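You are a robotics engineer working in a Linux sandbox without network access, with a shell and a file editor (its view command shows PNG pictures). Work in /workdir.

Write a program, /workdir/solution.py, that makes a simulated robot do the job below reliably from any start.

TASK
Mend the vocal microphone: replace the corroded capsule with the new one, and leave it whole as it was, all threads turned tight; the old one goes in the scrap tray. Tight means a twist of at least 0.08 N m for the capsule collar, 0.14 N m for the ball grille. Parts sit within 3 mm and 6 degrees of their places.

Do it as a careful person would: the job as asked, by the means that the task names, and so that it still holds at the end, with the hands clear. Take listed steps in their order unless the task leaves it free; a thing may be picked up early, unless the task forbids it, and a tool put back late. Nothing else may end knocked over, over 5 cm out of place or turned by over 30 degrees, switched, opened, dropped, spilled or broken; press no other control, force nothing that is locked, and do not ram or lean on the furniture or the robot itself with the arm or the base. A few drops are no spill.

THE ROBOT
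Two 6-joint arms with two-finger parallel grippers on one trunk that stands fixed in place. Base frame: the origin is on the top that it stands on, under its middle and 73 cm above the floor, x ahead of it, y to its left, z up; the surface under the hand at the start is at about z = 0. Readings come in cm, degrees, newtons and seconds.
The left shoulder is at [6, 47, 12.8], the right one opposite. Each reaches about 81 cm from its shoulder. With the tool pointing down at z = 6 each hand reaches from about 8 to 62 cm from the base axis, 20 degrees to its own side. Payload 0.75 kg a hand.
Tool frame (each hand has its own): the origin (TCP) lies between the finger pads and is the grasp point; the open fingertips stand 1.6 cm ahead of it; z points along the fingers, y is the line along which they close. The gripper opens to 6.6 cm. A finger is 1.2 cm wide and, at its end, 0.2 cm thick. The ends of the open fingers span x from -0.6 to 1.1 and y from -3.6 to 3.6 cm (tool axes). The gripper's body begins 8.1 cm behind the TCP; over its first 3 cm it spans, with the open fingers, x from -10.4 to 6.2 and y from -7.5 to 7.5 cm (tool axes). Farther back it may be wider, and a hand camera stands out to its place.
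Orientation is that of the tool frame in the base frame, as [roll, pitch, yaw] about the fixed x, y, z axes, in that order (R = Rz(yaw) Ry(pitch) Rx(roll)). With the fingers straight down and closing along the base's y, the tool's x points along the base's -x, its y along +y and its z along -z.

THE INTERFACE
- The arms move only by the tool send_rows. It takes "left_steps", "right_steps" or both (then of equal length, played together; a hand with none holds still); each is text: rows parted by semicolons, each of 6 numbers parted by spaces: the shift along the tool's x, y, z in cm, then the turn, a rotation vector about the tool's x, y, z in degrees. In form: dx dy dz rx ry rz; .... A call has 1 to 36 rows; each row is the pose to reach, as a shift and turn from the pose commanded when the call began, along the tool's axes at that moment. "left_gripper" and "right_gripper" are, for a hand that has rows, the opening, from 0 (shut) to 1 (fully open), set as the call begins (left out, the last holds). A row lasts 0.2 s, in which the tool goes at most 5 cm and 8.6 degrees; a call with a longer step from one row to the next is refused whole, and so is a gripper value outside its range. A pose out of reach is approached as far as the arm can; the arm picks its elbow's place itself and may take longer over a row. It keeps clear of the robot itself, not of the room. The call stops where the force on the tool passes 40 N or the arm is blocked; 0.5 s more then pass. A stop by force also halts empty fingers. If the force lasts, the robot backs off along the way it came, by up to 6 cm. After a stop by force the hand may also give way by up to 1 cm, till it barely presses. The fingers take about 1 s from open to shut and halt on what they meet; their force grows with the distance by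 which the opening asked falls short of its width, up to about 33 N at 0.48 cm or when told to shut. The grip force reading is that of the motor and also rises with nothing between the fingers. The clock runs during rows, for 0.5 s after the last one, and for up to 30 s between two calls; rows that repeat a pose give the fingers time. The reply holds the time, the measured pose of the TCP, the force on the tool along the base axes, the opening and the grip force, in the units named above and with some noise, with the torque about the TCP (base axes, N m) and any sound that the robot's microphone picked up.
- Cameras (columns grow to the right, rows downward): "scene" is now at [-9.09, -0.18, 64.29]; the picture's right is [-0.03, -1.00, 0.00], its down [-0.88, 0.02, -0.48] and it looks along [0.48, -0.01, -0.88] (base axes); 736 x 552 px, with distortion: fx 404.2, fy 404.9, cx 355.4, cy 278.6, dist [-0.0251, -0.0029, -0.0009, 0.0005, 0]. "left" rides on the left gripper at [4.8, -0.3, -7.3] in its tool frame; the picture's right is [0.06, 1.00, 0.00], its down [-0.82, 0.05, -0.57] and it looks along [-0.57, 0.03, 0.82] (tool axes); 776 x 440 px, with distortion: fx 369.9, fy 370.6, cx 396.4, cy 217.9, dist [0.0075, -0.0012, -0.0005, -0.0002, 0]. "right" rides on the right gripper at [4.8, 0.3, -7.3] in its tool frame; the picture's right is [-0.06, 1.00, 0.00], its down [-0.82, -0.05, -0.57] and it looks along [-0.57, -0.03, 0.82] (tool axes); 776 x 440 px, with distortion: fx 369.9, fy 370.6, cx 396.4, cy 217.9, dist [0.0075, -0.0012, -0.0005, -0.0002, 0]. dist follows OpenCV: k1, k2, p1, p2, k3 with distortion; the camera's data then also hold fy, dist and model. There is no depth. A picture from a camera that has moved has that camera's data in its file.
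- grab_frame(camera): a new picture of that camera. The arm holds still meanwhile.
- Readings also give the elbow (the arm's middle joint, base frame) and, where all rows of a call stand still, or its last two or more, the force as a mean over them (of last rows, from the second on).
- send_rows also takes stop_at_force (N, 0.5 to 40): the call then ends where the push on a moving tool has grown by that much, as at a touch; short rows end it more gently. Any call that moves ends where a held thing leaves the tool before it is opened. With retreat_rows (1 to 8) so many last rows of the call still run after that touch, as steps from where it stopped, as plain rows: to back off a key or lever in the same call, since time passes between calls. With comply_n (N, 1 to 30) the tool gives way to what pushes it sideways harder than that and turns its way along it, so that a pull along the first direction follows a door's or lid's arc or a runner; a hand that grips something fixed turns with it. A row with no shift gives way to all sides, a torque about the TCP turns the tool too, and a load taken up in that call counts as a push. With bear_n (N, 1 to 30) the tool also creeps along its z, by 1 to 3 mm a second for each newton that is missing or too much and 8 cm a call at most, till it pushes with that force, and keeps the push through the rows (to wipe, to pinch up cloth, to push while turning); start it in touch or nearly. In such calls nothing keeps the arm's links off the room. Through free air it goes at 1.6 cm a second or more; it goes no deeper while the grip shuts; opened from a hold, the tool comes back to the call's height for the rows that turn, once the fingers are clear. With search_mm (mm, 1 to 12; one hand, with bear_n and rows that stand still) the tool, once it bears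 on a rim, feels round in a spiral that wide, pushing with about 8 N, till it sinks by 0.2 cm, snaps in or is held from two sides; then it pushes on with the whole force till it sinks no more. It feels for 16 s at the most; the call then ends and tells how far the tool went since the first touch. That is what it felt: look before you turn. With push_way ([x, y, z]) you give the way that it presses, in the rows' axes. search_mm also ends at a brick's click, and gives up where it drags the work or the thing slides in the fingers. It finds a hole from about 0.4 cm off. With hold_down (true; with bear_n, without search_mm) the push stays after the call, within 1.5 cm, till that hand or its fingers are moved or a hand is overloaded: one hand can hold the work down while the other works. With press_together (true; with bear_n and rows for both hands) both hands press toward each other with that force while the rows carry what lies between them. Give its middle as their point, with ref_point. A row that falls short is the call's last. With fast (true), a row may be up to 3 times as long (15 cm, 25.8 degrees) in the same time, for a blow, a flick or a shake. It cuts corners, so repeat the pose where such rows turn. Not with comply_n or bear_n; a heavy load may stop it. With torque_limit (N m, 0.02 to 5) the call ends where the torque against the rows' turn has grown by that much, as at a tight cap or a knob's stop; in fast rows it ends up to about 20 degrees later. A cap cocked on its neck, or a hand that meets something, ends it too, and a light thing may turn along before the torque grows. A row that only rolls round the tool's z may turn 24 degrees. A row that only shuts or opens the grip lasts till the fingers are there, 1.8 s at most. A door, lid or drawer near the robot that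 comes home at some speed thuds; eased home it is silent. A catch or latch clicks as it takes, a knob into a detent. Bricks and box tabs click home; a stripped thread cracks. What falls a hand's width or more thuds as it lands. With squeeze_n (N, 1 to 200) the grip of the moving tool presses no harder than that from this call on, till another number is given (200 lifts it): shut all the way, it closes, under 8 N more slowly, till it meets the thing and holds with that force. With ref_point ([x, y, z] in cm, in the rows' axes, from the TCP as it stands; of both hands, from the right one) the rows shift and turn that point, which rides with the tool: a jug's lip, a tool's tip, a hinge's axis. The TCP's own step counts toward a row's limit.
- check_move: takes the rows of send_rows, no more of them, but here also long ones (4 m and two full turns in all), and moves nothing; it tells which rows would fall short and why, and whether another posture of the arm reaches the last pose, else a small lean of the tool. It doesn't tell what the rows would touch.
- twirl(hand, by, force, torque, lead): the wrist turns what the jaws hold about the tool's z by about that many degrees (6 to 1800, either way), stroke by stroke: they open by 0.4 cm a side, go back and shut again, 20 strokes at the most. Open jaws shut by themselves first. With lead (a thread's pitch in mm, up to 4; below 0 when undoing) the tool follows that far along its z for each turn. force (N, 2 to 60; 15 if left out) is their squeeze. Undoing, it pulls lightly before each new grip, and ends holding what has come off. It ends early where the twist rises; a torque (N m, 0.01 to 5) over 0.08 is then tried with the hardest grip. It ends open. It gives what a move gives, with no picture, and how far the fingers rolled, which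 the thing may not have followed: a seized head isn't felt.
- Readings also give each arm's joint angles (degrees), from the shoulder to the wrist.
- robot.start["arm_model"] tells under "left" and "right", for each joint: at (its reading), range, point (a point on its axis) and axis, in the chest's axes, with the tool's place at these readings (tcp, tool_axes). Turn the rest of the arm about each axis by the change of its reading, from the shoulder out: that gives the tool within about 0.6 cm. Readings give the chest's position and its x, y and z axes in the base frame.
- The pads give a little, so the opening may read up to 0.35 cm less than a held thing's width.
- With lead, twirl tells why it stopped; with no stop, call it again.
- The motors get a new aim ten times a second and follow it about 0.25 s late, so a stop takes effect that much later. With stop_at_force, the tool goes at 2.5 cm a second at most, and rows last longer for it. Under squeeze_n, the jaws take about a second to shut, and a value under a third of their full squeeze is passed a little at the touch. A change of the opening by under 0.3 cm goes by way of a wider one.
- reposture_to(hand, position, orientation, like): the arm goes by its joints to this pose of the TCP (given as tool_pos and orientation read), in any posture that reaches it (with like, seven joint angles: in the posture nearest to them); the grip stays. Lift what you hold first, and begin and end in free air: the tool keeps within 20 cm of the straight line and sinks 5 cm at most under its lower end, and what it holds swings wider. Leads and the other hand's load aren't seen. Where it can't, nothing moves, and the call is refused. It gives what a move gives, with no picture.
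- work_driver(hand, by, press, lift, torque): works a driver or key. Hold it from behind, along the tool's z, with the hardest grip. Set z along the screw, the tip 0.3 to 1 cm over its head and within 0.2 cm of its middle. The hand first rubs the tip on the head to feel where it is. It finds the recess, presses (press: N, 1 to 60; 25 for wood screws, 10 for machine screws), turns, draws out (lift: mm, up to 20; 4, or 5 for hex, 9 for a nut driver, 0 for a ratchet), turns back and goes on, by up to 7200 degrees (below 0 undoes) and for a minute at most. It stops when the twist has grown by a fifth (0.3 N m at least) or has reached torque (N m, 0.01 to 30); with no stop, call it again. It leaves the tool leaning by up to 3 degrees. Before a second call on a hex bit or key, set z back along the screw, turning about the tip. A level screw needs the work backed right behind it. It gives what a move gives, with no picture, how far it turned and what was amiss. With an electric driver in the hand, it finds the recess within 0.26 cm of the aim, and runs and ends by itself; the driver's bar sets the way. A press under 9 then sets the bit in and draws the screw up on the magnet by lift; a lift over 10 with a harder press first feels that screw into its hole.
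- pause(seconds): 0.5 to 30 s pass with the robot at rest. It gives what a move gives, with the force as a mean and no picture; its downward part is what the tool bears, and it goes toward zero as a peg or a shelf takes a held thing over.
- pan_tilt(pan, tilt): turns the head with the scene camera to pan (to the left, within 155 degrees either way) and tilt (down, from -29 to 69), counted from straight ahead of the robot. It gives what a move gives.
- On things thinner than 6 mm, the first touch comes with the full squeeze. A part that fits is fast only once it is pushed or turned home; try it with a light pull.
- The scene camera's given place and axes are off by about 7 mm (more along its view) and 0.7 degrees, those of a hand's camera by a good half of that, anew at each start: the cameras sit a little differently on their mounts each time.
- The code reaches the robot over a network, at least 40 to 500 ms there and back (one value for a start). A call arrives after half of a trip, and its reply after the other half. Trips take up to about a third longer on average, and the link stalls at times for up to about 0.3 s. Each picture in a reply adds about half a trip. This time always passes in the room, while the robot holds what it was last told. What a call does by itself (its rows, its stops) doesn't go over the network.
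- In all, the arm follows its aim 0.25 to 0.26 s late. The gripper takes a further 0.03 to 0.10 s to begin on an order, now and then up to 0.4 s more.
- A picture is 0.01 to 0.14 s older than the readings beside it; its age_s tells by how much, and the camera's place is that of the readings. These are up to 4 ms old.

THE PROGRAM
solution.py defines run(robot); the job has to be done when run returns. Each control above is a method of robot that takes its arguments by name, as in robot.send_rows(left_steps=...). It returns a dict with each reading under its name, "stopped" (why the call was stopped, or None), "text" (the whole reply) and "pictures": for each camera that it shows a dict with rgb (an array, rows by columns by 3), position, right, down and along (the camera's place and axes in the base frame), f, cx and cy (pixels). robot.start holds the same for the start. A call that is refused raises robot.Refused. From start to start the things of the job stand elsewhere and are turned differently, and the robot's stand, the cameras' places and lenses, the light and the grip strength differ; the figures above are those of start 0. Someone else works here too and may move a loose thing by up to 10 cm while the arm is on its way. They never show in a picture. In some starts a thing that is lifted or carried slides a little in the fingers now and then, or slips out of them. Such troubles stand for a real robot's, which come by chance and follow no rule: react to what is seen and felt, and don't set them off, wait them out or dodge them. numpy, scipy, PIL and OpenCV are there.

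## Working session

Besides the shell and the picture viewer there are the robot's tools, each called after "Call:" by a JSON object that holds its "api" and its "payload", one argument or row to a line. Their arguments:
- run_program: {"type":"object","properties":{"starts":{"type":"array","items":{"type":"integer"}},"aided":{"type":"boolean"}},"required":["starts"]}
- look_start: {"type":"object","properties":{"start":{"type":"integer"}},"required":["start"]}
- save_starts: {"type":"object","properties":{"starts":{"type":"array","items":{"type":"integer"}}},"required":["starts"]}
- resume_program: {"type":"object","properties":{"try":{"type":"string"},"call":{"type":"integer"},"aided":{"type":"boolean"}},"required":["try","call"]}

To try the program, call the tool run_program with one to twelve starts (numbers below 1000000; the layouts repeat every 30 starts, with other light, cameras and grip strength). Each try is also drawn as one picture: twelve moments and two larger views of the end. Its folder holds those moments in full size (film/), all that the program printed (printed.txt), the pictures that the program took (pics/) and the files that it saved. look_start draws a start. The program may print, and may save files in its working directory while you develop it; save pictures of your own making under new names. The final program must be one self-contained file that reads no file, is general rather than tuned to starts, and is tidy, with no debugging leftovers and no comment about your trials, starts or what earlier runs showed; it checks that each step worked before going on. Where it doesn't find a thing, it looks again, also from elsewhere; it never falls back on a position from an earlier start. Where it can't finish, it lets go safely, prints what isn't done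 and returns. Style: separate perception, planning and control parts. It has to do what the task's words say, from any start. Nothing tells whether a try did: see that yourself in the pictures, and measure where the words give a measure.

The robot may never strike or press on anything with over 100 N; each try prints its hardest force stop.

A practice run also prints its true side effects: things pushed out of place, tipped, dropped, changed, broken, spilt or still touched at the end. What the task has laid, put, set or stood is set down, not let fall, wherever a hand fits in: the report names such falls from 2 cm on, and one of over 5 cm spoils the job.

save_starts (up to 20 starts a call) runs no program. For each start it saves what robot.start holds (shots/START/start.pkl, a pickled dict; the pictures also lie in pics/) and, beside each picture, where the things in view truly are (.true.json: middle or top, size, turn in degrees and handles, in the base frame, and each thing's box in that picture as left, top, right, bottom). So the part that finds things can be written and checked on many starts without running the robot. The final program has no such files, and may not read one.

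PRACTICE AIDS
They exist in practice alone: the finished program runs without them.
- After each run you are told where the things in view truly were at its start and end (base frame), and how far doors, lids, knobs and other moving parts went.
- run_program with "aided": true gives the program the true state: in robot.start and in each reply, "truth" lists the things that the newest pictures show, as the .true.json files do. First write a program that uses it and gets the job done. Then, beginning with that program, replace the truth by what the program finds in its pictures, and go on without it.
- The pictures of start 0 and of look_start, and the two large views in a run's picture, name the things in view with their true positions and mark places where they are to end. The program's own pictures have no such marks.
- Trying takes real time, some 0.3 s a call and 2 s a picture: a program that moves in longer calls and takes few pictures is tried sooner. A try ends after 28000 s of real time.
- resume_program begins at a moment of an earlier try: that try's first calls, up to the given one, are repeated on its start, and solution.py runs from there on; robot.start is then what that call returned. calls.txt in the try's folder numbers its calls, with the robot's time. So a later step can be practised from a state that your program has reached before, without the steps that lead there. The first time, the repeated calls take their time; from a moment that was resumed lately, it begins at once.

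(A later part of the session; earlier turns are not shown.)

Call:
{"api": "run_program", "payload": {
  "starts": [0],
  "aided": true
}}

```text
start 0: the program ran to its end; ended at 540 s after 316 calls; force stops 0; side effects: vocal capsule old is still touched; picture: runs/028_start0/film.png
truly, at the start (base frame, cm): new capsule middle [20.2, 18.7, 2.0], turned 160.0 degrees; ball grille middle [19.8, 0.0, 15.1], turned -90.0 degrees; scrap tray top [18.8, -13.9, 0.4], turned -82.0 degrees; long block middle [24.8, -35.5, 4.0], turned -83.0 degrees; extra long block middle [40.8, -35.5, 5.3], turned -91.0 degrees; diffuser frame middle [27.3, -52.0, 1.6], turned -90.0 degrees; capsule stand middle [16.8, 13.0, 1.3], turned -90.0 degrees; short block middle [32.8, -35.5, 1.5], turned -91.0 degrees; microphone leaflet middle [48.1, 2.4, 13.3], turned -85.0 degrees; extra long block middle [32.8, -27.5, 5.3], turned -85.0 degrees; long block middle [24.8, -27.5, 4.0], turned -94.0 degrees; short block middle [16.8, -35.5, 1.5], turned -83.0 degrees; diffuser leaflet middle [56.7, -52.0, 13.3], turned -90.0 degrees; medium block middle [24.8, -68.5, 2.8], turned -99.0 degrees; medium block middle [16.8, -27.5, 2.8], turned -88.0 degrees; short block middle [40.8, -27.5, 1.5], turned -94.0 degrees
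truly, at the end (base frame, cm): new capsule middle [20.2, 18.7, 2.0], turned 160.0 degrees; capsule collar middle [7.4, 17.2, 0.7], turned -16.0 degrees; ball grille middle [26.5, 10.8, 2.9], turned 14.0 degrees; corroded capsule middle [18.9, -14.1, 9.0], turned -90.0 degrees; scrap tray top [18.8, -13.9, 0.4], turned -82.0 degrees; scrap tray middle [18.8, -13.9, 1.4], turned -82.0 degrees; medium block middle [16.8, -27.5, 2.8], turned -88.0 degrees; long block middle [24.8, -27.5, 4.0], turned -94.0 degrees; extra long block middle [32.8, -27.5, 5.3], turned -85.0 degrees; long block middle [24.8, -35.5, 4.0], turned -83.0 degrees; short block middle [16.8, -35.5, 1.5], turned -83.0 degrees; short block middle [32.8, -35.5, 1.5], turned -91.0 degrees; short block middle [40.8, -27.5, 1.5], turned -94.0 degrees; capsule stand middle [16.8, 13.0, 1.3], turned -90.0 degrees; extra long block middle [40.8, -35.5, 5.3], turned -91.0 degrees; diffuser frame middle [27.3, -52.0, 1.6], turned -90.0 degrees
crap corroded@[0.39 0.01 3.42]z[-0.02 -0.   -1.  ]
Setback: the scrap tray can't be reached
 294 recover
 295 scrap corroded@[0.39 0.01 3.42]z[-0.02 -0.   -1.  ]
Setback: the scrap tray can't be reached
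 295 recover
 296 scrap corroded@[0.39 0.01 3.42]z[-0.02 -0.   -1.  ]
Setback: the scrap tray can't be reached
 296 recover
 297 scrap corroded@[0.39 0.01 3.42]z[-0.02 -0.   -1.  ]
Setback: the scrap tray can't be reached
 297 recover
 298 scrap corroded@[0.39 0.01 3.42]z[-0.02 -0.   -1.  ]
Setback: the scrap tray can't be reached
 298 recover
 299 scrap corroded@[0.39 0.01 3.42]z[-0.02 -0.   -1.  ]
Setback: the scrap tray can't be reached
 299 recover
 300 scrap corroded@[0.39 0.01 3.42]z[-0.02 -0.   -1.  ]
Setback: the scrap tray can't be reached
 300 recover
 301 scrap corroded@[0.39 0.01 3.42]z[-0.02 -0.   -1.  ]
Setback: the scrap tray can't be reached
 301 recover
 302 scrap corroded@[0.39 0.01 3.42]z[-0.02 -0.   -1.  ]
Setback: the scrap tray can't be reached
 302 recover
 303 scrap corroded@[0.39 0.01 3.42]z[-0.02 -0.   -1.  ]
Setback: the scrap tray can't be reached
 303 recover
 304 scrap corroded@[0.39 0.01 3.42]z[-0.02 -0.   -1.  ]
Setback: the scrap tray can't be reached
 304 recover
 305 scrap corroded@[0.39 0.01 3.42]z[-0.02 -0.   -1.  ]
Setback: the scrap tray can't be reached
 305 recover
 306 scrap corroded@[0.39 0.01 3.42]z[-0.02 -0.   -1.  ]
Setback: the scrap tray can't be reached
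 306 recover
 307 scrap corroded@[0.39 0.01 3.42]z[-0.02 -0.   -1.  ]
Setback: the scrap tray can't be reached
 307 recover
 308 scrap corroded@[0.39 0.01 3.42]z[-0.02 -0.   -1.  ]
Setback: the scrap tray can't be reached
 308 recover
 309 scrap corroded@[0.39 0.01 3.42]z[-0.02 -0.   -1.  ]
Setback: the scrap tray can't be reached
 309 recover
 310 scrap corroded@[0.39 0.01 3.42]z[-0.02 -0.   -1.  ]
Setback: the scrap tray can't be reached
 310 recover
 311 scrap corroded@[0.39 0.01 3.42]z[-0.02 -0.   -1.  ]
Setback: the scrap tray can't be reached
 311 recover
 312 scrap corroded@[0.39 0.01 3.42]z[-0.02 -0.   -1.  ]
Setback: the scrap tray can't be reached
 312 recover
 313 scrap corroded@[0.39 0.01 3.42]z[-0.02 -0.   -1.  ]
Setback: the scrap tray can't be reached
 313 recover
 314 scrap corroded@[0.39 0.01 3.42]z[-0.02 -0.   -1.  ]
Setback: the scrap tray can't be reached
 314 recover
 315 scrap corroded@[0.39 0.01 3.42]z[-0.02 -0.   -1.  ]
Setback: the scrap tray can't be reached
 315 recover
Not done: too many setbacks
 316 END real 545s cpu 90s [] False
```

```bash
cd /workdir; wc -l src/*.py dev/tail.py; ls runs | tail -5; ls runs/028_start0 | head; wc runs/028_start0/printed.txt
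```

```text
  130 src/a_geometry.py
  132 src/b_parts.py
  123 src/c1_views.py
  118 src/c2_fit.py
   70 src/c3_calibration.py
   77 src/c4_maps.py
   41 src/c5_finding.py
   95 src/d1_bench.py
  197 src/d2_planner.py
  148 src/e_arm.py
  441 src/f_job.py
   95 dev/tail.py
 1667 total
025_start8
026_start0
026_start1
027_start0
028_start0
calls.txt
film
film.png
log.pkl
pics
printed.txt
solution.py
 131 1106 6490 runs/028_start0/printed.txt
```

```bash
cd /workdir; cat src/a_geometry.py src/b_parts.py
```

```text
# ======================================================================
# Geometry
# ======================================================================

UP = np.array([0.0, 0.0, 1.0])
FINGERS_DOWN = np.diag([-1.0, 1.0, -1.0])


class Setback(Exception):
    """A step didn't work; it may be tried again."""


def unit(v):
    v = np.asarray(v, float)
    return v / np.maximum(np.linalg.norm(v, axis=-1, keepdims=True), 1e-12)


def rotation(vector):
    """Rotation matrix of a rotation vector in degrees."""
    return cv2.Rodrigues(np.radians(np.asarray(vector, float)))[0]


def rotation_vector(matrix):
    return np.degrees(Rotation.from_matrix(matrix).as_rotvec())


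def angle_between(a, b):
    return float(np.degrees(np.arccos(np.clip(unit(a) @ unit(b), -1, 1))))


def frame(position=(0, 0, 0), axes=None):
    T = np.eye(4)
    T[:3, 3] = position
    if axes is not None:
        T[:3, :3] = axes
    return T


def upright(x, y, z=0.0, yaw=0.0):
    return frame((x, y, z), rotation(UP * yaw))


def inverse(T):
    return frame(-T[:3, :3].T @ T[:3, 3], T[:3, :3].T)


def apply(T, points):
    return np.asarray(points, float) @ T[:3, :3].T + T[:3, 3]


def shifted(T, shift):
    return frame(T[:3, 3] + shift, T[:3, :3])


def nudge(step):
    """Frame of a small step: three shifts and a rotation vector."""
    return frame(step[:3], rotation(step[3:6]))


def difference(a, b):
    """The shift and the rotation vector, along the base axes, that take frame a to frame b."""
    return np.r_[b[:3, 3] - a[:3, 3], rotation_vector(b[:3, :3] @ a[:3, :3].T)]


def bearing(way):
    return float(np.degrees(np.arctan2(way[1], way[0])))


def wrapped(angle):
    return (angle + 180) % 360 - 180


def tilt_of(pose):
    return angle_between(pose[:3, 2], UP)


def tool_axes(yaw, lean=0.0):
    """Fingers down, turned by yaw, then leant about the line along which they close."""
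    return rotation(UP * yaw) @ FINGERS_DOWN @ rotation((0, lean, 0))


class Chain:
    """Kinematics of one arm, from the model that the robot gives of itself."""

    JOINTS = [0, 1, 3, 4, 5, 6]

    def __init__(self, start, side):
        model = start["arm_model"][side]
        chest = frame(start["chest position"], np.array(start["chest axes"], float).T)
        self.home = np.array(model["at"], float)[self.JOINTS]
        self.limits = np.array(model["range"], float)[self.JOINTS]
        self.points = apply(chest, np.array(model["point"])[self.JOINTS])
        self.axes = unit(np.array(model["axis"])[self.JOINTS] @ chest[:3, :3].T)
        axes = Rotation.from_matrix(np.array(model["tool_axes"]).T).as_matrix()
        self.tool = chest @ frame(model["tcp"], axes)
        self.roll = np.eye(6)[5] * np.sign(self.axes[5] @ self.tool[:3, 2])

    def links(self, q):
        """The tool's frame, and a point on each joint's axis with its direction."""
        R, t = np.eye(3), np.zeros(3)
        points, axes = np.empty((6, 3)), np.empty((6, 3))
        for i in range(6):
            points[i], axes[i] = R @ self.points[i] + t, R @ self.axes[i]
            R = R @ rotation(self.axes[i] * (q[i] - self.home[i]))
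            t = points[i] - R @ self.points[i]
        return frame(t, R) @ self.tool, points, axes

    def forward(self, q):
        return self.links(q)[0]

    def jacobian(self, q):
        tool, points, axes = self.links(q)
        return tool, np.vstack([np.radians(np.cross(axes, tool[:3, 3] - points)).T, axes.T])

    def solve(self, goal, seed):
        """The joint angles nearest to seed that reach goal, or None."""
        q = np.array(seed, float)
        for _ in range(30):
            tool, J = self.jacobian(q)
            error = difference(tool, goal)
            if np.abs(error).max() < 1e-4:
                return q
            step = np.linalg.solve(J.T @ J + 1e-7 * np.eye(6), J.T @ error)
            q += step / max(1.0, np.abs(step).max() / 30)
        return None


def read_pose(reply):
    axes = Rotation.from_euler("xyz", reply["left_orientation"], degrees=True).as_matrix()
    return frame(reply["left_tool_pos"], axes)
# ======================================================================
# The shapes of the microphone and of the hand (cm)
# ======================================================================

class Lathe:
    """A solid of revolution about z. Its outline runs outward at the foot and inward at the top;
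    each corner is (radius, height, whether it shows as a line)."""

    CELL = 0.02

    def __init__(self, *outline):
        self.corners = np.array(outline, float)[:, :2]
        self.lines = np.array(outline, float)[:, 2] > 0
        self.radius, self.height = self.corners.max(0)
        self.sides = np.roll(self.corners, -1, axis=0) - self.corners
        self.normals = unit(self.sides[:, ::-1] * [1, -1])
        raster = np.zeros((int(self.height / self.CELL) + 6, int(self.radius / self.CELL) + 6), np.uint8)
        cv2.fillPoly(raster, [np.round(self.corners / self.CELL + [0, 2]).astype(np.int32)], 1)
        self.raster = cv2.erode(raster, np.ones((5, 5), np.uint8)) > 0

    def contains(self, points):
        rows = np.clip(points[..., 2] / self.CELL + 2.5, 0, len(self.raster) - 1).astype(int)
        columns = np.minimum(np.hypot(points[..., 0], points[..., 1]) / self.CELL + 0.5, self.raster.shape[1] - 1)
        return self.raster[rows, columns.astype(int)]

    def hides(self, points, eye):
        depths = np.arange(0.1, np.hypot(2 * self.radius, self.height) + 3, 0.1)
        return self.contains(points[:, None] + unit(eye - points)[:, None] * depths[:, None]).any(1)

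    def edges(self, eye, spacing):
        """Points, and directions, of the lines and contours that an eye sees."""
        reach, bearing = np.hypot(*eye[:2]) + 1e-9, np.arctan2(eye[1], eye[0])
        points, ways = [], []
        for i, (r, z) in enumerate(self.corners):
            count = int(2 * np.pi * r / spacing)
            turn = np.linspace(0, 2 * np.pi, count, endpoint=False)
            facing = [nr * (reach * np.cos(turn - bearing) - r) + nz * (eye[2] - z) > 0
                      for nr, nz in self.normals[[i - 1, i]]]
            turn = turn[facing[0] | facing[1] if self.lines[i] else facing[0] ^ facing[1]]
            points.append(np.c_[r * np.cos(turn), r * np.sin(turn), np.full(len(turn), z)])
            ways.append(np.c_[-np.sin(turn), np.cos(turn), 0 * turn])
            (nr, nz), (dr, dz) = self.normals[i], self.sides[i]
            if abs(nr * r + nz * (z - eye[2])) < nr * reach:
                count = int(round(np.hypot(dr, dz) / spacing))
                along = (np.arange(count)[:, None] + 0.5) / max(count, 1)
                for turn in bearing + np.array([-1, 1]) * np.arccos((nr * r + nz * (z - eye[2])) / (nr * reach)):
                    way = np.array([dr * np.cos(turn), dr * np.sin(turn), dz])
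                    points.append([r * np.cos(turn), r * np.sin(turn), z] + along * way)
                    ways.append(np.tile(unit(way), (count, 1)))
        points, ways = np.concatenate(points), np.concatenate(ways)
        seen = ~self.hides(points, eye)
        return points[seen], ways[seen]


def arc(radius, height, first, last):
    """Corners along a sphere, between two latitudes."""
    angles = np.radians(np.linspace(first, last, int(abs(last - first) / 8) + 2))
    return [(radius * np.cos(a), height + radius * np.sin(a), 0) for a in angles]


def handle_shape(r1=1.37, r2=1.72, r3=1.9, r4=1.55, r5=1.1, z1=10.6, z2=11.0, z4=13.0, z5=13.8, r6=0.7):
    return Lathe((0, 4.6, 0), (r1, 4.6, 0), (r2, z1, 0), (r3, z2, 0), (r3, 12.12, 0), (r3 - .08, 12.2, 0), (r4, 12.2, 1), (r4, z4, 1),
               (r5, z4, 0), (r5, z5, 1), (r6, z5, 1), (0.5, 13.5, 0), (0.5, 12.4, 0), (0, 12.4, 0))


def capsule_shape(r1=0.45, r2=1.08, z2=1.5, r3=0.9, z3=3.85, r4=0.8, z4=3.95):
    return Lathe((0, 0, 0), (r1, 0, 1), (r1, 1.3, 0), (r2, 1.3, 1), (r2, z2, 0), (r3, z2, 1), (r3, z3, 0),
                (r4, z4, 1), (0, z4, 0))


def collar_shape(r1=1.15, r2=1.4, z2=1.3, r3=1.0, z3=0.85):
    return Lathe((r1, 0, 1), (r2, 0, 1), (r2, z2, 1), (r3, z2, 1), (r3, z3, 1), (r1, z3, 0))


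def filter_shape(r1=1.05, r2=1.4, z2=2.3, r3=1.25, z3=2.7, r4=0.95, z4=2.9):
    return Lathe((r1, 0, 1), (r2, 0, 1), (r2, z2, 1), (r3, z3, 0), (r4, z4, 0), (0, z4, 0), (0, 2.2, 0), (r1, 2.2, 0))


def grille_shape(r1=1.9, R=2.53, zc=3.33, r2=2.61, z1=2.92, z2=3.72, top=54.0, zn=1.7, z0=0.0):
    return Lathe((1.6, z0, 1), (r1, z0, 1), (r1, zn, 0), *arc(R, zc, -38, -10), (r2, z1, 1), (r2, z2, 1), *arc(R, zc, 10, 50),
                 (R * np.cos(np.radians(top)), zc + R * np.sin(np.radians(top)), 1), *arc(R, zc, 64, 90), (0, 5.4, 0), (1.6, 4.8, 0))


@dataclass(frozen=True, eq=False)
class Part:
    name: str
    shape: Lathe
    colour: str
    home: float  # the height of its foot on the whole microphone
    entry: float  # the height of its foot where it begins to slide on
    waist: float  # how far above its foot the pads hold it
    depth: float  # how far beyond the TCP that point then lies
    width: float  # its diameter there
    squeeze: float  # N
    lying: float  # its tilt when it lies on its side
    slant: float  # how far the fingers may lean from its axis when they fit it
    twist: float = 0.0  # N m, at which its thread has met the shoulder

    @property
    def seat(self):
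        """The height of its foot when it has slid on and isn't yet screwed down."""
        return self.home + (THREAD_TURNS * THREAD_PITCH if self.twist else 0)

    def resting(self, place, floor, heading, tilt):
        """Its pose with its waist over a place and its lowest point on a floor."""
        radii, heights = self.shape.corners.T
        lowest = ((heights - self.waist) * np.cos(np.radians(tilt)) - radii * abs(np.sin(np.radians(tilt)))).min()
        return upright(*place[:2], floor - lowest, heading) @ frame(axes=rotation((0, tilt, 0))) @ frame(-UP * self.waist)

    def waist_at(self, pose):
        return apply(pose, UP * self.waist)


THREAD_TURNS, THREAD_PITCH = 3, 0.1
HANDLE = handle_shape()
OLD = Part("corroded capsule", capsule_shape(), "brown", 12.5, 13.8, 2.7, 0.6, 1.8, 25, 94, 100)
NEW = Part("new capsule", OLD.shape, "blue", 12.5, 13.8, 2.7, 0.6, 1.8, 25, 94, 100)
COLLAR = Part("capsule collar", collar_shape(), "grey", 13.15, 16.45, 0.75, 1.05, 2.8, 200, 90, 25, 0.3)
FILTER = Part("pop filter", filter_shape(), "yellow", 14.45, 16.45, 1.2, 0.6, 2.8, 14, 90, 55)
GRILLE = Part("ball grille", grille_shape(), "grey", 12.2, 17.35, 3.33, 0.05, 5.0, 200, 77, 55, 0.42)
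MENDED = (NEW, COLLAR, FILTER, GRILLE)

# Radius and top of the cylinders that enclose the holder, the bare handle and the capsule stand.
HOLDER = ((5.9, 1.0), (3.2, 4.6), (1.9, 12.2), (1.55, 13.0), (1.1, 13.8))
STAND = (3.2, 2.6)
TRAY_FLOOR, TRAY_RIM = 0.4, 2.8

# The hand, in the tool's frame. A finger's sections: z, least x, most x, thickness.
FULL_OPENING, PAD_MIDDLE = 6.6, 0.4
FINGER = ((1.6, -0.15, 0.95, 0.25), (-4.3, -1.2, 2.7, 2.2), (-8.0, -2.9, 2.9, 2.2))
HAND_BOXES = (((-2.0, -7.5, -10.4), (2.0, 7.5, -8.1)), ((2.0, -1.2, -9.8), (6.2, 1.2, -7.0)),
              ((-11.6, -2.7, -14.6), (-3.8, 2.7, -10.5)), ((-3.8, -3.0, -22.5), (3.0, 3.0, -10.4)))
```

```bash
cd /workdir; cat src/c1_views.py src/c2_fit.py src/c3_calibration.py src/c4_maps.py src/c5_finding.py
```

```text
# ======================================================================
# Perception: pictures and self-calibration
# ======================================================================

class Rig:
    """Where the hand and its camera truly are for given joint readings."""

    def __init__(self, start):
        self.chain = Chain(start, "left")
        self.given_mount = inverse(read_pose(start)) @ self.camera_frame(start["pictures"]["left"])
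        self.set_errors(np.zeros(11))

    @staticmethod
    def camera_frame(picture):
        axes = np.array([picture["right"], picture["down"], picture["along"]], float).T
        return frame(picture["position"], Rotation.from_matrix(axes).as_matrix())

    def set_errors(self, errors):
        """The offsets of all joints but the first, then the camera's shift and turn on its mount."""
        self.errors = np.array(errors)
        self.offsets = np.r_[0.0, errors[:5]]
        self.mount = self.given_mount @ nudge(errors[5:])

    def tool(self, joints):
        return self.chain.forward(joints + self.offsets)

    def joints_for(self, pose, seed):
        q = self.chain.solve(pose, seed + self.offsets)
        return None if q is None else q - self.offsets


def sample(image, pixels):
    """Values of an image at pixels; 0 outside it."""
    if not pixels.size:
        return np.zeros(pixels.shape[:-1] + image.shape[2:])
    grid = np.clip(pixels, -9, 9999).astype(np.float32).reshape(len(pixels), -1, 2)
    return cv2.remap(image, grid, None, cv2.INTER_LINEAR).reshape(pixels.shape[:-1] + image.shape[2:])


class View:
    """A picture of the hand camera, freed of distortion, and the place from which it was taken."""

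    def __init__(self, picture, rig, joints, width):
        self.rig, self.width = rig, width
        self.focal = np.array([picture["f"], picture.get("fy", picture["f"])], float)
        self.centre = np.array([picture["cx"], picture["cy"]], float)
        K = np.array([[self.focal[0], 0, self.centre[0]], [0, self.focal[1], self.centre[1]], [0, 0, 1]])
        self.size = picture["rgb"].shape[1::-1]
        maps = cv2.initUndistortRectifyMap(K, np.array(picture.get("dist", [0.0] * 5), float), None, K,
                                           self.size, cv2.CV_32FC1)
        self.rgb = cv2.remap(picture["rgb"], *maps, cv2.INTER_CUBIC, borderMode=cv2.BORDER_REPLICATE)
        exact = rig.chain.solve(rig.camera_frame(picture) @ inverse(rig.given_mount), joints)
        self.joints = joints if exact is None else exact
        self._offsets = self._tool = None

    @property
    def tool(self):
        if self._offsets is not self.rig.offsets:
            self._offsets, self._tool = self.rig.offsets, self.rig.tool(self.joints)
        return self._tool

    @property
    def pose(self):
        return self.tool @ self.rig.mount

    def pixels(self, local):
        """Pixels of points given in the camera's frame."""
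        return local[..., :2] / np.maximum(local[..., 2:], 0.1) * self.focal + self.centre

    def project(self, points):
        return self.pixels(apply(inverse(self.pose), points))

    def rays(self, pixels):
        """Directions in the camera's frame."""
        flat = (np.asarray(pixels, float) - self.centre) / self.focal
        return unit(np.concatenate([flat, np.ones_like(flat[..., :1])], axis=-1))

    def shows(self, pixels, margin=0):
        return ((pixels >= margin) & (pixels < np.array(self.size) - 1 - margin)).all(-1)

    @cached_property
    def clear(self):
        """1 where the fingers don't cover the picture."""
        mask = np.ones(self.size[::-1], np.uint8)
        for side in (-1, 1):
            corners = [(x, side * (self.width / 2 + y), z) for z, back, front, thick in FINGER[:2]
                       for x in (back, front) for y in (0, thick)]
            pixels = self.pixels(apply(inverse(self.rig.mount), corners))
            pixels = np.r_[pixels, [(self.centre[0] + side * 3 * self.size[0], 2 * self.size[1])]]
            cv2.fillConvexPoly(mask, cv2.convexHull(pixels.astype(np.int32)), 0)
        mask[[0, -1]] = mask[:, [0, -1]] = 0
        return cv2.erode(mask, np.ones((11, 11), np.uint8)).astype(np.float32)

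    @cached_property
    def hues(self):
        """The logarithms of red over green, of blue over green and of green."""
        red, green, blue = cv2.split(np.log(cv2.GaussianBlur(self.rgb.astype(np.float32), (0, 0), 1.2) + 6))
        return cv2.merge([red - green, blue - green, green])

    @cached_property
    def slopes(self):
        """Products of the colour's slopes (xx, xy, yy), with 1 for the faintest edge that counts."""
        picture = cv2.GaussianBlur(self.rgb.astype(np.float32), (0, 0), 0.8)
        dx, dy = (cv2.Sobel(picture, cv2.CV_32F, i, 1 - i) / 8 for i in (1, 0))
        level = 0.025 * (cv2.GaussianBlur(picture.mean(2), (0, 0), 6) + 30)
        return np.dstack([(a * b).mean(2) / level ** 2 for a, b in ((dx, dx), (dx, dy), (dy, dy))])

    @cached_property
    def grain(self):
        """The edges' direction, as a doubled angle, smeared over a few pixels."""
        xx, xy, yy = np.moveaxis(self.slopes, -1, 0)
        return cv2.GaussianBlur(np.dstack([xx - yy, 2 * xy]) / (xx + yy + 2)[..., None], (0, 0), 1.3)

    @cached_property
    def features(self):
        grey = cv2.cvtColor(self.rgb, cv2.COLOR_RGB2GRAY)
        mask = cv2.erode(self.clear.astype(np.uint8), np.ones((15, 15), np.uint8))
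        sift = cv2.SIFT_create(1500, contrastThreshold=0.008, enable_precise_upscale=True)
        keys, marks = sift.detectAndCompute(grey, mask)
        small = [i for i, key in enumerate(keys) if key.size < 10]
        if not small:
            return np.zeros((0, 3)), np.zeros((0, 128))
        return self.rays([keys[i].pt for i in small]), np.sqrt(marks[small] / marks[small].sum(1, keepdims=True))
# ======================================================================
# Perception: fitting shapes to edges
# ======================================================================

class Outline:
    """The edges that a shape at a pose would show in a view, as points in the shape's frame."""

    def __init__(self, view, shape, pose, others=(), step=3.0):
        self.view = view
        eye = view.pose[:3, 3]
        local_eye = apply(inverse(pose), eye)
        distance = np.linalg.norm(local_eye - UP * shape.height * 0.7)
        points, ways = shape.edges(local_eye, step * distance / view.focal[0])
        world = apply(pose, points)
        pixels = view.project(world)
        between_fingers = np.abs(apply(inverse(view.tool), world)[:, 1]) < view.width / 2 + 0.1
        seen = (sample(view.clear, pixels) > 0.5) | (between_fingers & view.shows(pixels, 6))
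        seen &= apply(inverse(view.pose), world)[:, 2] > 1
        for other, place in others:
            seen &= ~other.hides(apply(inverse(place), world), apply(inverse(place), eye))
        self.points, self.ways, self.pixels = points[seen], ways[seen], pixels[seen]
        along = unit(view.project(apply(pose, self.points + 0.01 * self.ways)) - self.pixels)
        self.normals = along[:, ::-1] * [1, -1]

    def scores(self, poses):
        """For many poses at once: how well the picture's edges run along the outline."""
        local = inverse(self.view.pose) @ poses
        pixels, ahead = (self.view.pixels(points @ local[:, :3, :3].transpose(0, 2, 1) + local[:, None, :3, 3])
                         for points in (self.points, self.points + 0.01 * self.ways))
        along = unit(ahead - pixels)
        grain = sample(self.view.grain, pixels)
        return (grain[..., 0] * (along[..., 1] ** 2 - along[..., 0] ** 2)
                - grain[..., 1] * 2 * along[..., 0] * along[..., 1]).sum(1)

    def snap(self, window):
        """Moves each point's pixel to the best edge across it; tells the share that lay on an edge."""
        offsets = np.arange(-window - 0.5, window + 0.6, 0.5)
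        normals = self.normals[:, None]
        xx, xy, yy = np.moveaxis(sample(self.view.slopes, self.pixels[:, None] + normals * offsets[:, None]), -1, 0)
        across = (xx - yy) * (normals[..., 0] ** 2 - normals[..., 1] ** 2) + 4 * xy * normals[..., 0] * normals[..., 1]
        strength = np.sqrt(np.maximum(across, 0))
        left, middle, right = strength[:, :-2], strength[:, 1:-1], strength[:, 2:]
        peaks = (middle > left) & (middle >= right) & (across[:, 1:-1] > 0.6 * (xx + yy)[:, 1:-1])
        merit = peaks * middle / (middle + 2) * np.exp(-(offsets[1:-1] / window) ** 2)
        at = np.arange(len(merit)), merit.argmax(1)
        shift = offsets[1:-1][at[1]] + 0.25 * (right - left)[at] / np.maximum((2 * middle - left - right)[at], 1e-6)
        self.weights = peaks[at] * middle[at] ** 2 / (middle[at] ** 2 + 1)
        shift = np.where(self.weights > 0, shift, 0)
        self.targets = self.pixels + self.normals * shift[:, None]
        return self.weights * np.exp(-(shift / 1.3) ** 2)

    def misses(self, pose):
        return self.weights * ((self.view.project(apply(pose, self.points)) - self.targets) * self.normals).sum(1)


def robust(misses):
    return np.sign(misses) * np.sqrt(np.log1p(misses ** 2))


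def search_pose(shape, pose, views, spread, others=(), count=3):
    """The few best poses within spread (shifts and turns in the shape's frame, about its middle)."""
    outlines = [Outline(view, shape, pose, others, step=6.0) for view in views]
    total = max(sum(len(outline.points) for outline in outlines), 1)
    chance = np.random.default_rng(0)
    steps, scale = chance.uniform(-1, 1, (2500, 6)), 0.15
    for _ in range(4):
        poses = stepped(shape, pose, steps * spread)
        scores = sum(outline.scores(poses) for outline in outlines if len(outline.points)) / total
        order = np.argsort(0.05 * (steps ** 2).mean(1) - scores)
        best = steps[order[:40]]
        steps = np.r_[best, np.repeat(best, 25, axis=0) + chance.normal(0, scale, (1000, 6))]
        scale *= 0.55
    found = []
    for i in order[:40]:
        if all(np.abs(poses[i] - other).max() > 0.12 for other in found):
            found.append(poses[i])
    return found[:count]


def stepped(shape, pose, steps):
    """Poses that follow from steps of a shape about its middle."""
    steps = np.atleast_2d(steps)
    moves = np.tile(np.eye(4), (len(steps), 1, 1))
    moves[:, :3, :3] = Rotation.from_rotvec(steps[:, 3:], degrees=True).as_matrix()
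    middle = UP * shape.height / 2
    moves[:, :3, 3] = steps[:, :3] + middle - moves[:, :3, :3] @ middle
    return pose @ moves


def refine_pose(shape, pose, views, spread, others=(), windows=(4, 3, 2, 1.5)):
    """The pose that fits the edges best, and the share of its outline that the pictures bear out."""
    free, steps = np.flatnonzero(spread), np.zeros(6)
    spread = np.array(spread, float)

    def placed(values):
        steps[free] = values * spread[free]
        return stepped(shape, pose, steps)[0]

    def residuals(values):
        here = placed(values)
        return np.r_[robust(np.concatenate([outline.misses(here) for outline in outlines]) / 0.7), 4 * values]

    values = np.zeros(len(free))
    for window in (*windows, None):
        outlines = [Outline(view, shape, placed(values), others) for view in views]
        outlines = [outline for outline in outlines if len(outline.points) > 5]
        if not outlines:
            return pose, 0.0
        support = np.concatenate([outline.snap(window or 2) for outline in outlines])
        if window:
            values = least_squares(residuals, values, max_nfev=8).x
    return placed(values), float(support.sum() / max(len(support), 40))


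def fit_pose(shape, pose, views, spread, others=()):
    """Searches widely, then refines; returns the best pose and its support."""
    seeds = search_pose(shape, pose, views, spread, others)
    return max((refine_pose(shape, seed, views, spread, others) for seed in seeds), key=lambda fit: fit[1])
# ======================================================================
# Perception: self-calibration
# ======================================================================

def match_features(a, b):
    """The rays of the features that two views share, judged by their looks alone."""
    (rays_a, marks_a), (rays_b, marks_b) = a.features, b.features
    if min(len(rays_a), len(rays_b)) < 2:
        return np.zeros((0, 2, 3))
    distance = np.sqrt(np.maximum(2 - 2 * marks_a @ marks_b.T, 0))
    other = distance.argmin(1)
    best, second = np.partition(distance, 1, axis=1)[:, :2].T
    good = (best < 0.8 * second) & (distance.argmin(0)[other] == np.arange(len(other)))
    return np.stack([rays_a[good], rays_b[other[good]]], axis=1)


class Calibration:
    """Finds the joints' offsets and the camera's place on the hand, so that the views agree."""

    SPREAD = np.array([1.5, 1.5, 3.0, 3.0, 3.0] + [0.5] * 3 + [0.5] * 3)

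    def __init__(self, rig):
        self.rig, self.views = rig, []
        self.rays, self.owners = np.zeros((0, 2, 3)), np.zeros((0, 2), int)

    def add(self, view):
        for number, other in enumerate(self.views):
            rays = match_features(view, other)
            self.rays = np.r_[self.rays, rays]
            self.owners = np.r_[self.owners, np.tile([len(self.views), number], (len(rays), 1))]
        self.views.append(view)

    def _gaps(self, pairs=slice(None)):
        """By how many pixels the two lines of sight to each feature miss each other."""
        poses = np.array([view.pose for view in self.views])[self.owners[pairs]]
        ways = np.einsum("nkij,nkj->nki", poses[..., :3, :3], self.rays[pairs])
        normals = np.cross((poses[:, 1] - poses[:, 0])[:, None, :3, 3], ways)
        return self.views[0].focal[0] * (normals[:, 0] * ways[:, 1]).sum(1) / np.sqrt((normals ** 2).sum((1, 2)) + 1e-9)

    def _adjust(self, tolerance, misses=lambda place: [], place=()):
        pairs = np.abs(self._gaps()) < 5 * tolerance

        def residuals(values):
            self.rig.set_errors(values[:11])
            return np.r_[robust(self._gaps(pairs) / tolerance), misses(values[11:]), values[:11] / self.SPREAD]

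        values = least_squares(residuals, np.r_[self.rig.errors, place], max_nfev=10).x
        self.rig.set_errors(values[:11])
        return values[11:]

    def by_features(self):
        for tolerance in (15, 5, 2, 0.7):
            self._adjust(tolerance)

    def by_edges(self, place):
        """Adds the edges of the whole microphone, whose place it returns."""
        for window in (8, 5, 3, 2, 1.5):
            handle, grille = upright(*place), upright(*place, GRILLE.home)
            handles = [Outline(view, HANDLE, handle, [(GRILLE.shape, grille)]) for view in self.views]
            grilles = [Outline(view, GRILLE.shape, grille, [(HANDLE, handle)]) for view in self.views]
            for outline in handles + grilles:
                outline.snap(window)

            def misses(at):
                return 0.5 * robust(np.concatenate(
                    [outline.misses(upright(*at)) for outline in handles]
                    + [outline.misses(upright(*at, GRILLE.home)) for outline in grilles]) / (0.35 * window))

            place = self._adjust(max(0.25 * window, 0.6), misses, place)
        return place
# ======================================================================
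# Perception: colours and maps of the table
# ======================================================================

class Mapper:
    """Lays what many views show over a grid on the table. Colours count relative to the table's own."""

    CELL = 0.5
    GRID = np.stack(np.meshgrid(np.arange(-14, 54, CELL), np.arange(-42, 54, CELL), indexing="ij"), axis=-1)
    COLOURS = {
        "wood": ((-0.09, -0.35, -1.1), (0.2, 0.13, 2)),
        "hole": ((-0.1, -0.6, -9), (0.5, 0.3, -0.9)),
        "slate": ((-0.6, 0.42, -9), (-0.28, 0.75, 0.1)),
        "blue": ((-1.5, 0.72, -9), (-0.3, 2.0, 2)),
        "red": ((0.45, -0.1, -9), (2.5, 0.7, 2)),
        "yellow": ((-0.3, -3.0, -9), (0.25, -0.6, 2)),
        "brown": ((0.13, -0.4, -9), (0.45, 0.1, 0)),
        "grey": ((-0.32, 0.16, -1.2), (-0.07, 0.55, 2)),
    }

    def __init__(self, views):
        hues = np.concatenate([view.hues[view.clear > 0][::40] for view in views])
        bright = hues[hues[:, 2] > np.percentile(hues[:, 2], 25)]
        self.wood = np.median(bright[bright[:, 1] < np.percentile(bright[:, 1], 70)], axis=0)

    def mask(self, view, colour):
        low, high = self.COLOURS[colour] + self.wood.astype(float)
        return (cv2.inRange(view.hues, low, high) > 0) * view.clear

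    def _votes(self, views, masks, height):
        points = np.dstack([self.GRID, np.full(self.GRID.shape[:2], height)])
        return sum(sample(mask, view.project(points)) for view, mask in zip(views, masks))

    def share(self, views, colour, height):
        """For each cell, the share of the views that show a colour at that height over it."""
        hits = self._votes(views, [self.mask(view, colour) for view in views], height)
        return hits / (self._votes(views, [view.clear for view in views], height) + 1.0)

    def spots(self, views, colour, radius, height, allowed=True, count=3):
        """The best places for a patch of a colour, each with how well it stands out from its surroundings."""
        share = self.share(views, colour, height)
        inner, outer = (ndimage.gaussian_filter(share, size * radius / self.CELL) for size in (0.6, 1.6))
        merit = (inner - outer) * allowed
        peaks = np.argwhere((merit == ndimage.maximum_filter(merit, int(4 * radius / self.CELL) | 1)) & (merit > 0.02))
        found = [(self.GRID[tuple(peak)], float(merit[tuple(peak)])) for peak in peaks]
        return sorted(found, key=lambda spot: -spot[1])[:count]

    def relief(self, views):
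        """For each cell, the least height at which two views see past it to the bare table."""
        masks = [cv2.erode(self.mask(view, "wood"), np.ones((3, 3), np.uint8)) for view in views]
        heights = np.full(self.GRID.shape[:2], 28.0)
        for height in range(26, -1, -2):
            heights[self._votes(views, masks, height) > 1.5] = height
        # Things hide the table behind them too, so they count as rising with the distance from their edge.
        inward = ndimage.distance_transform_edt(heights > 0) * self.CELL
        return ndimage.grey_opening(np.minimum(heights, 7 + 1.5 * inward), 3)

    def tray(self, views):
        """The four corners of the scrap tray, or None if the views don't show all of it."""
        red = np.minimum(self.share(views, "red", 0.2), self.share(views, "red", TRAY_RIM)) > 0.4
        labels, count = ndimage.label(ndimage.binary_closing(red, iterations=2))
        if not count:
            return None
        cells = self.GRID[labels == 1 + np.bincount(labels.ravel())[1:].argmax()]
        box = cv2.minAreaRect(cells.astype(np.float32))
        return cv2.boxPoints(box).astype(float) if 7 < min(box[1]) and max(box[1]) < 12 else None

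    def holds(self, views, tray):
        """Whether something the size of a capsule lies in the tray."""
        inner = tray.mean(0) + 0.75 * (tray - tray.mean(0))
        inside = np.zeros(self.GRID.shape[:2], np.uint8)
        cv2.fillConvexPoly(inside, np.round((inner - self.GRID[0, 0]) / self.CELL).astype(np.int32)[:, ::-1], 1)
        return ((self.share(views, "red", TRAY_FLOOR + 1) < 0.3) * inside).sum() * self.CELL ** 2 > 1.0

    @classmethod
    def near(cls, place, radius):
        return np.linalg.norm(cls.GRID - place[:2], axis=-1) < radius
# ======================================================================
# Perception: finding the parts
# ======================================================================

# The share of its outline that the pictures must bear out for a thing to count as seen.
SEEN = 0.33


def find_microphone(mapper, views):
    """Where the whole microphone stands, or None."""
    fits = [fit_pose(GRILLE.shape, upright(*spot, GRILLE.home), views, (4, 4, 0.8, 0, 0, 0))
            for spot, _ in mapper.spots(views, "slate", 3.5, 1.5)]
    pose, support = max(fits, key=lambda fit: fit[1], default=(None, 0))
    return pose[:2, 3] if support > SEEN - 0.08 else None


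def find_resting(part, place, views, others):
    """The pose and support of a part that rests near a place in any way, on the table or on something low."""
    guesses = [(part.resting(place, 1.0, 0, tilt), (1.6, 1.6, 1.7, 0, 0, 0)) for tilt in (0, 180)]
    guesses += [(part.resting(place, 0.3, heading, part.lying), (0.7, 1.4, 1.4, 16, 10, 0)) for heading in range(0, 360, 30)]
    seeds = [(seed, spread) for pose, spread in guesses for seed in search_pose(part.shape, pose, views, spread, others, 2)]
    rough = sorted((refine_pose(part.shape, seed, views, spread, others, (4, 2))[::-1] + (spread,) for seed, spread in seeds),
                   key=lambda fit: -fit[0])
    return max((refine_pose(part.shape, pose, views, spread, others) for _, pose, spread in rough[:4]), key=lambda fit: fit[1])


def find_again(part, pose, views, others):
    """The pose and support of a part that should still be about where it was."""
    spread = (0.1, 0.9, 0.9, 8, 2, 0) if abs(pose[2, 2]) < 0.8 else (0.9, 0.9, 0.06, 0, 0, 0)
    return fit_pose(part.shape, pose, views, spread, others)


def find_on_microphone(part, pose, views, others, rise=0.6):
    """The pose and support of a part that should be on the microphone's axis."""
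    return fit_pose(part.shape, pose, views, (0.06, 0.06, rise, 3, 3, 0), others)


def find_held(load, view):
    """The pose in the tool's frame, and the support, of a part in the fingers."""
    pose, support = fit_pose(load.part.shape, view.tool @ load.hold, [view], (0.7, 0.2, 0.5, 2, 12, 0))
    return inverse(view.tool) @ pose, support
```

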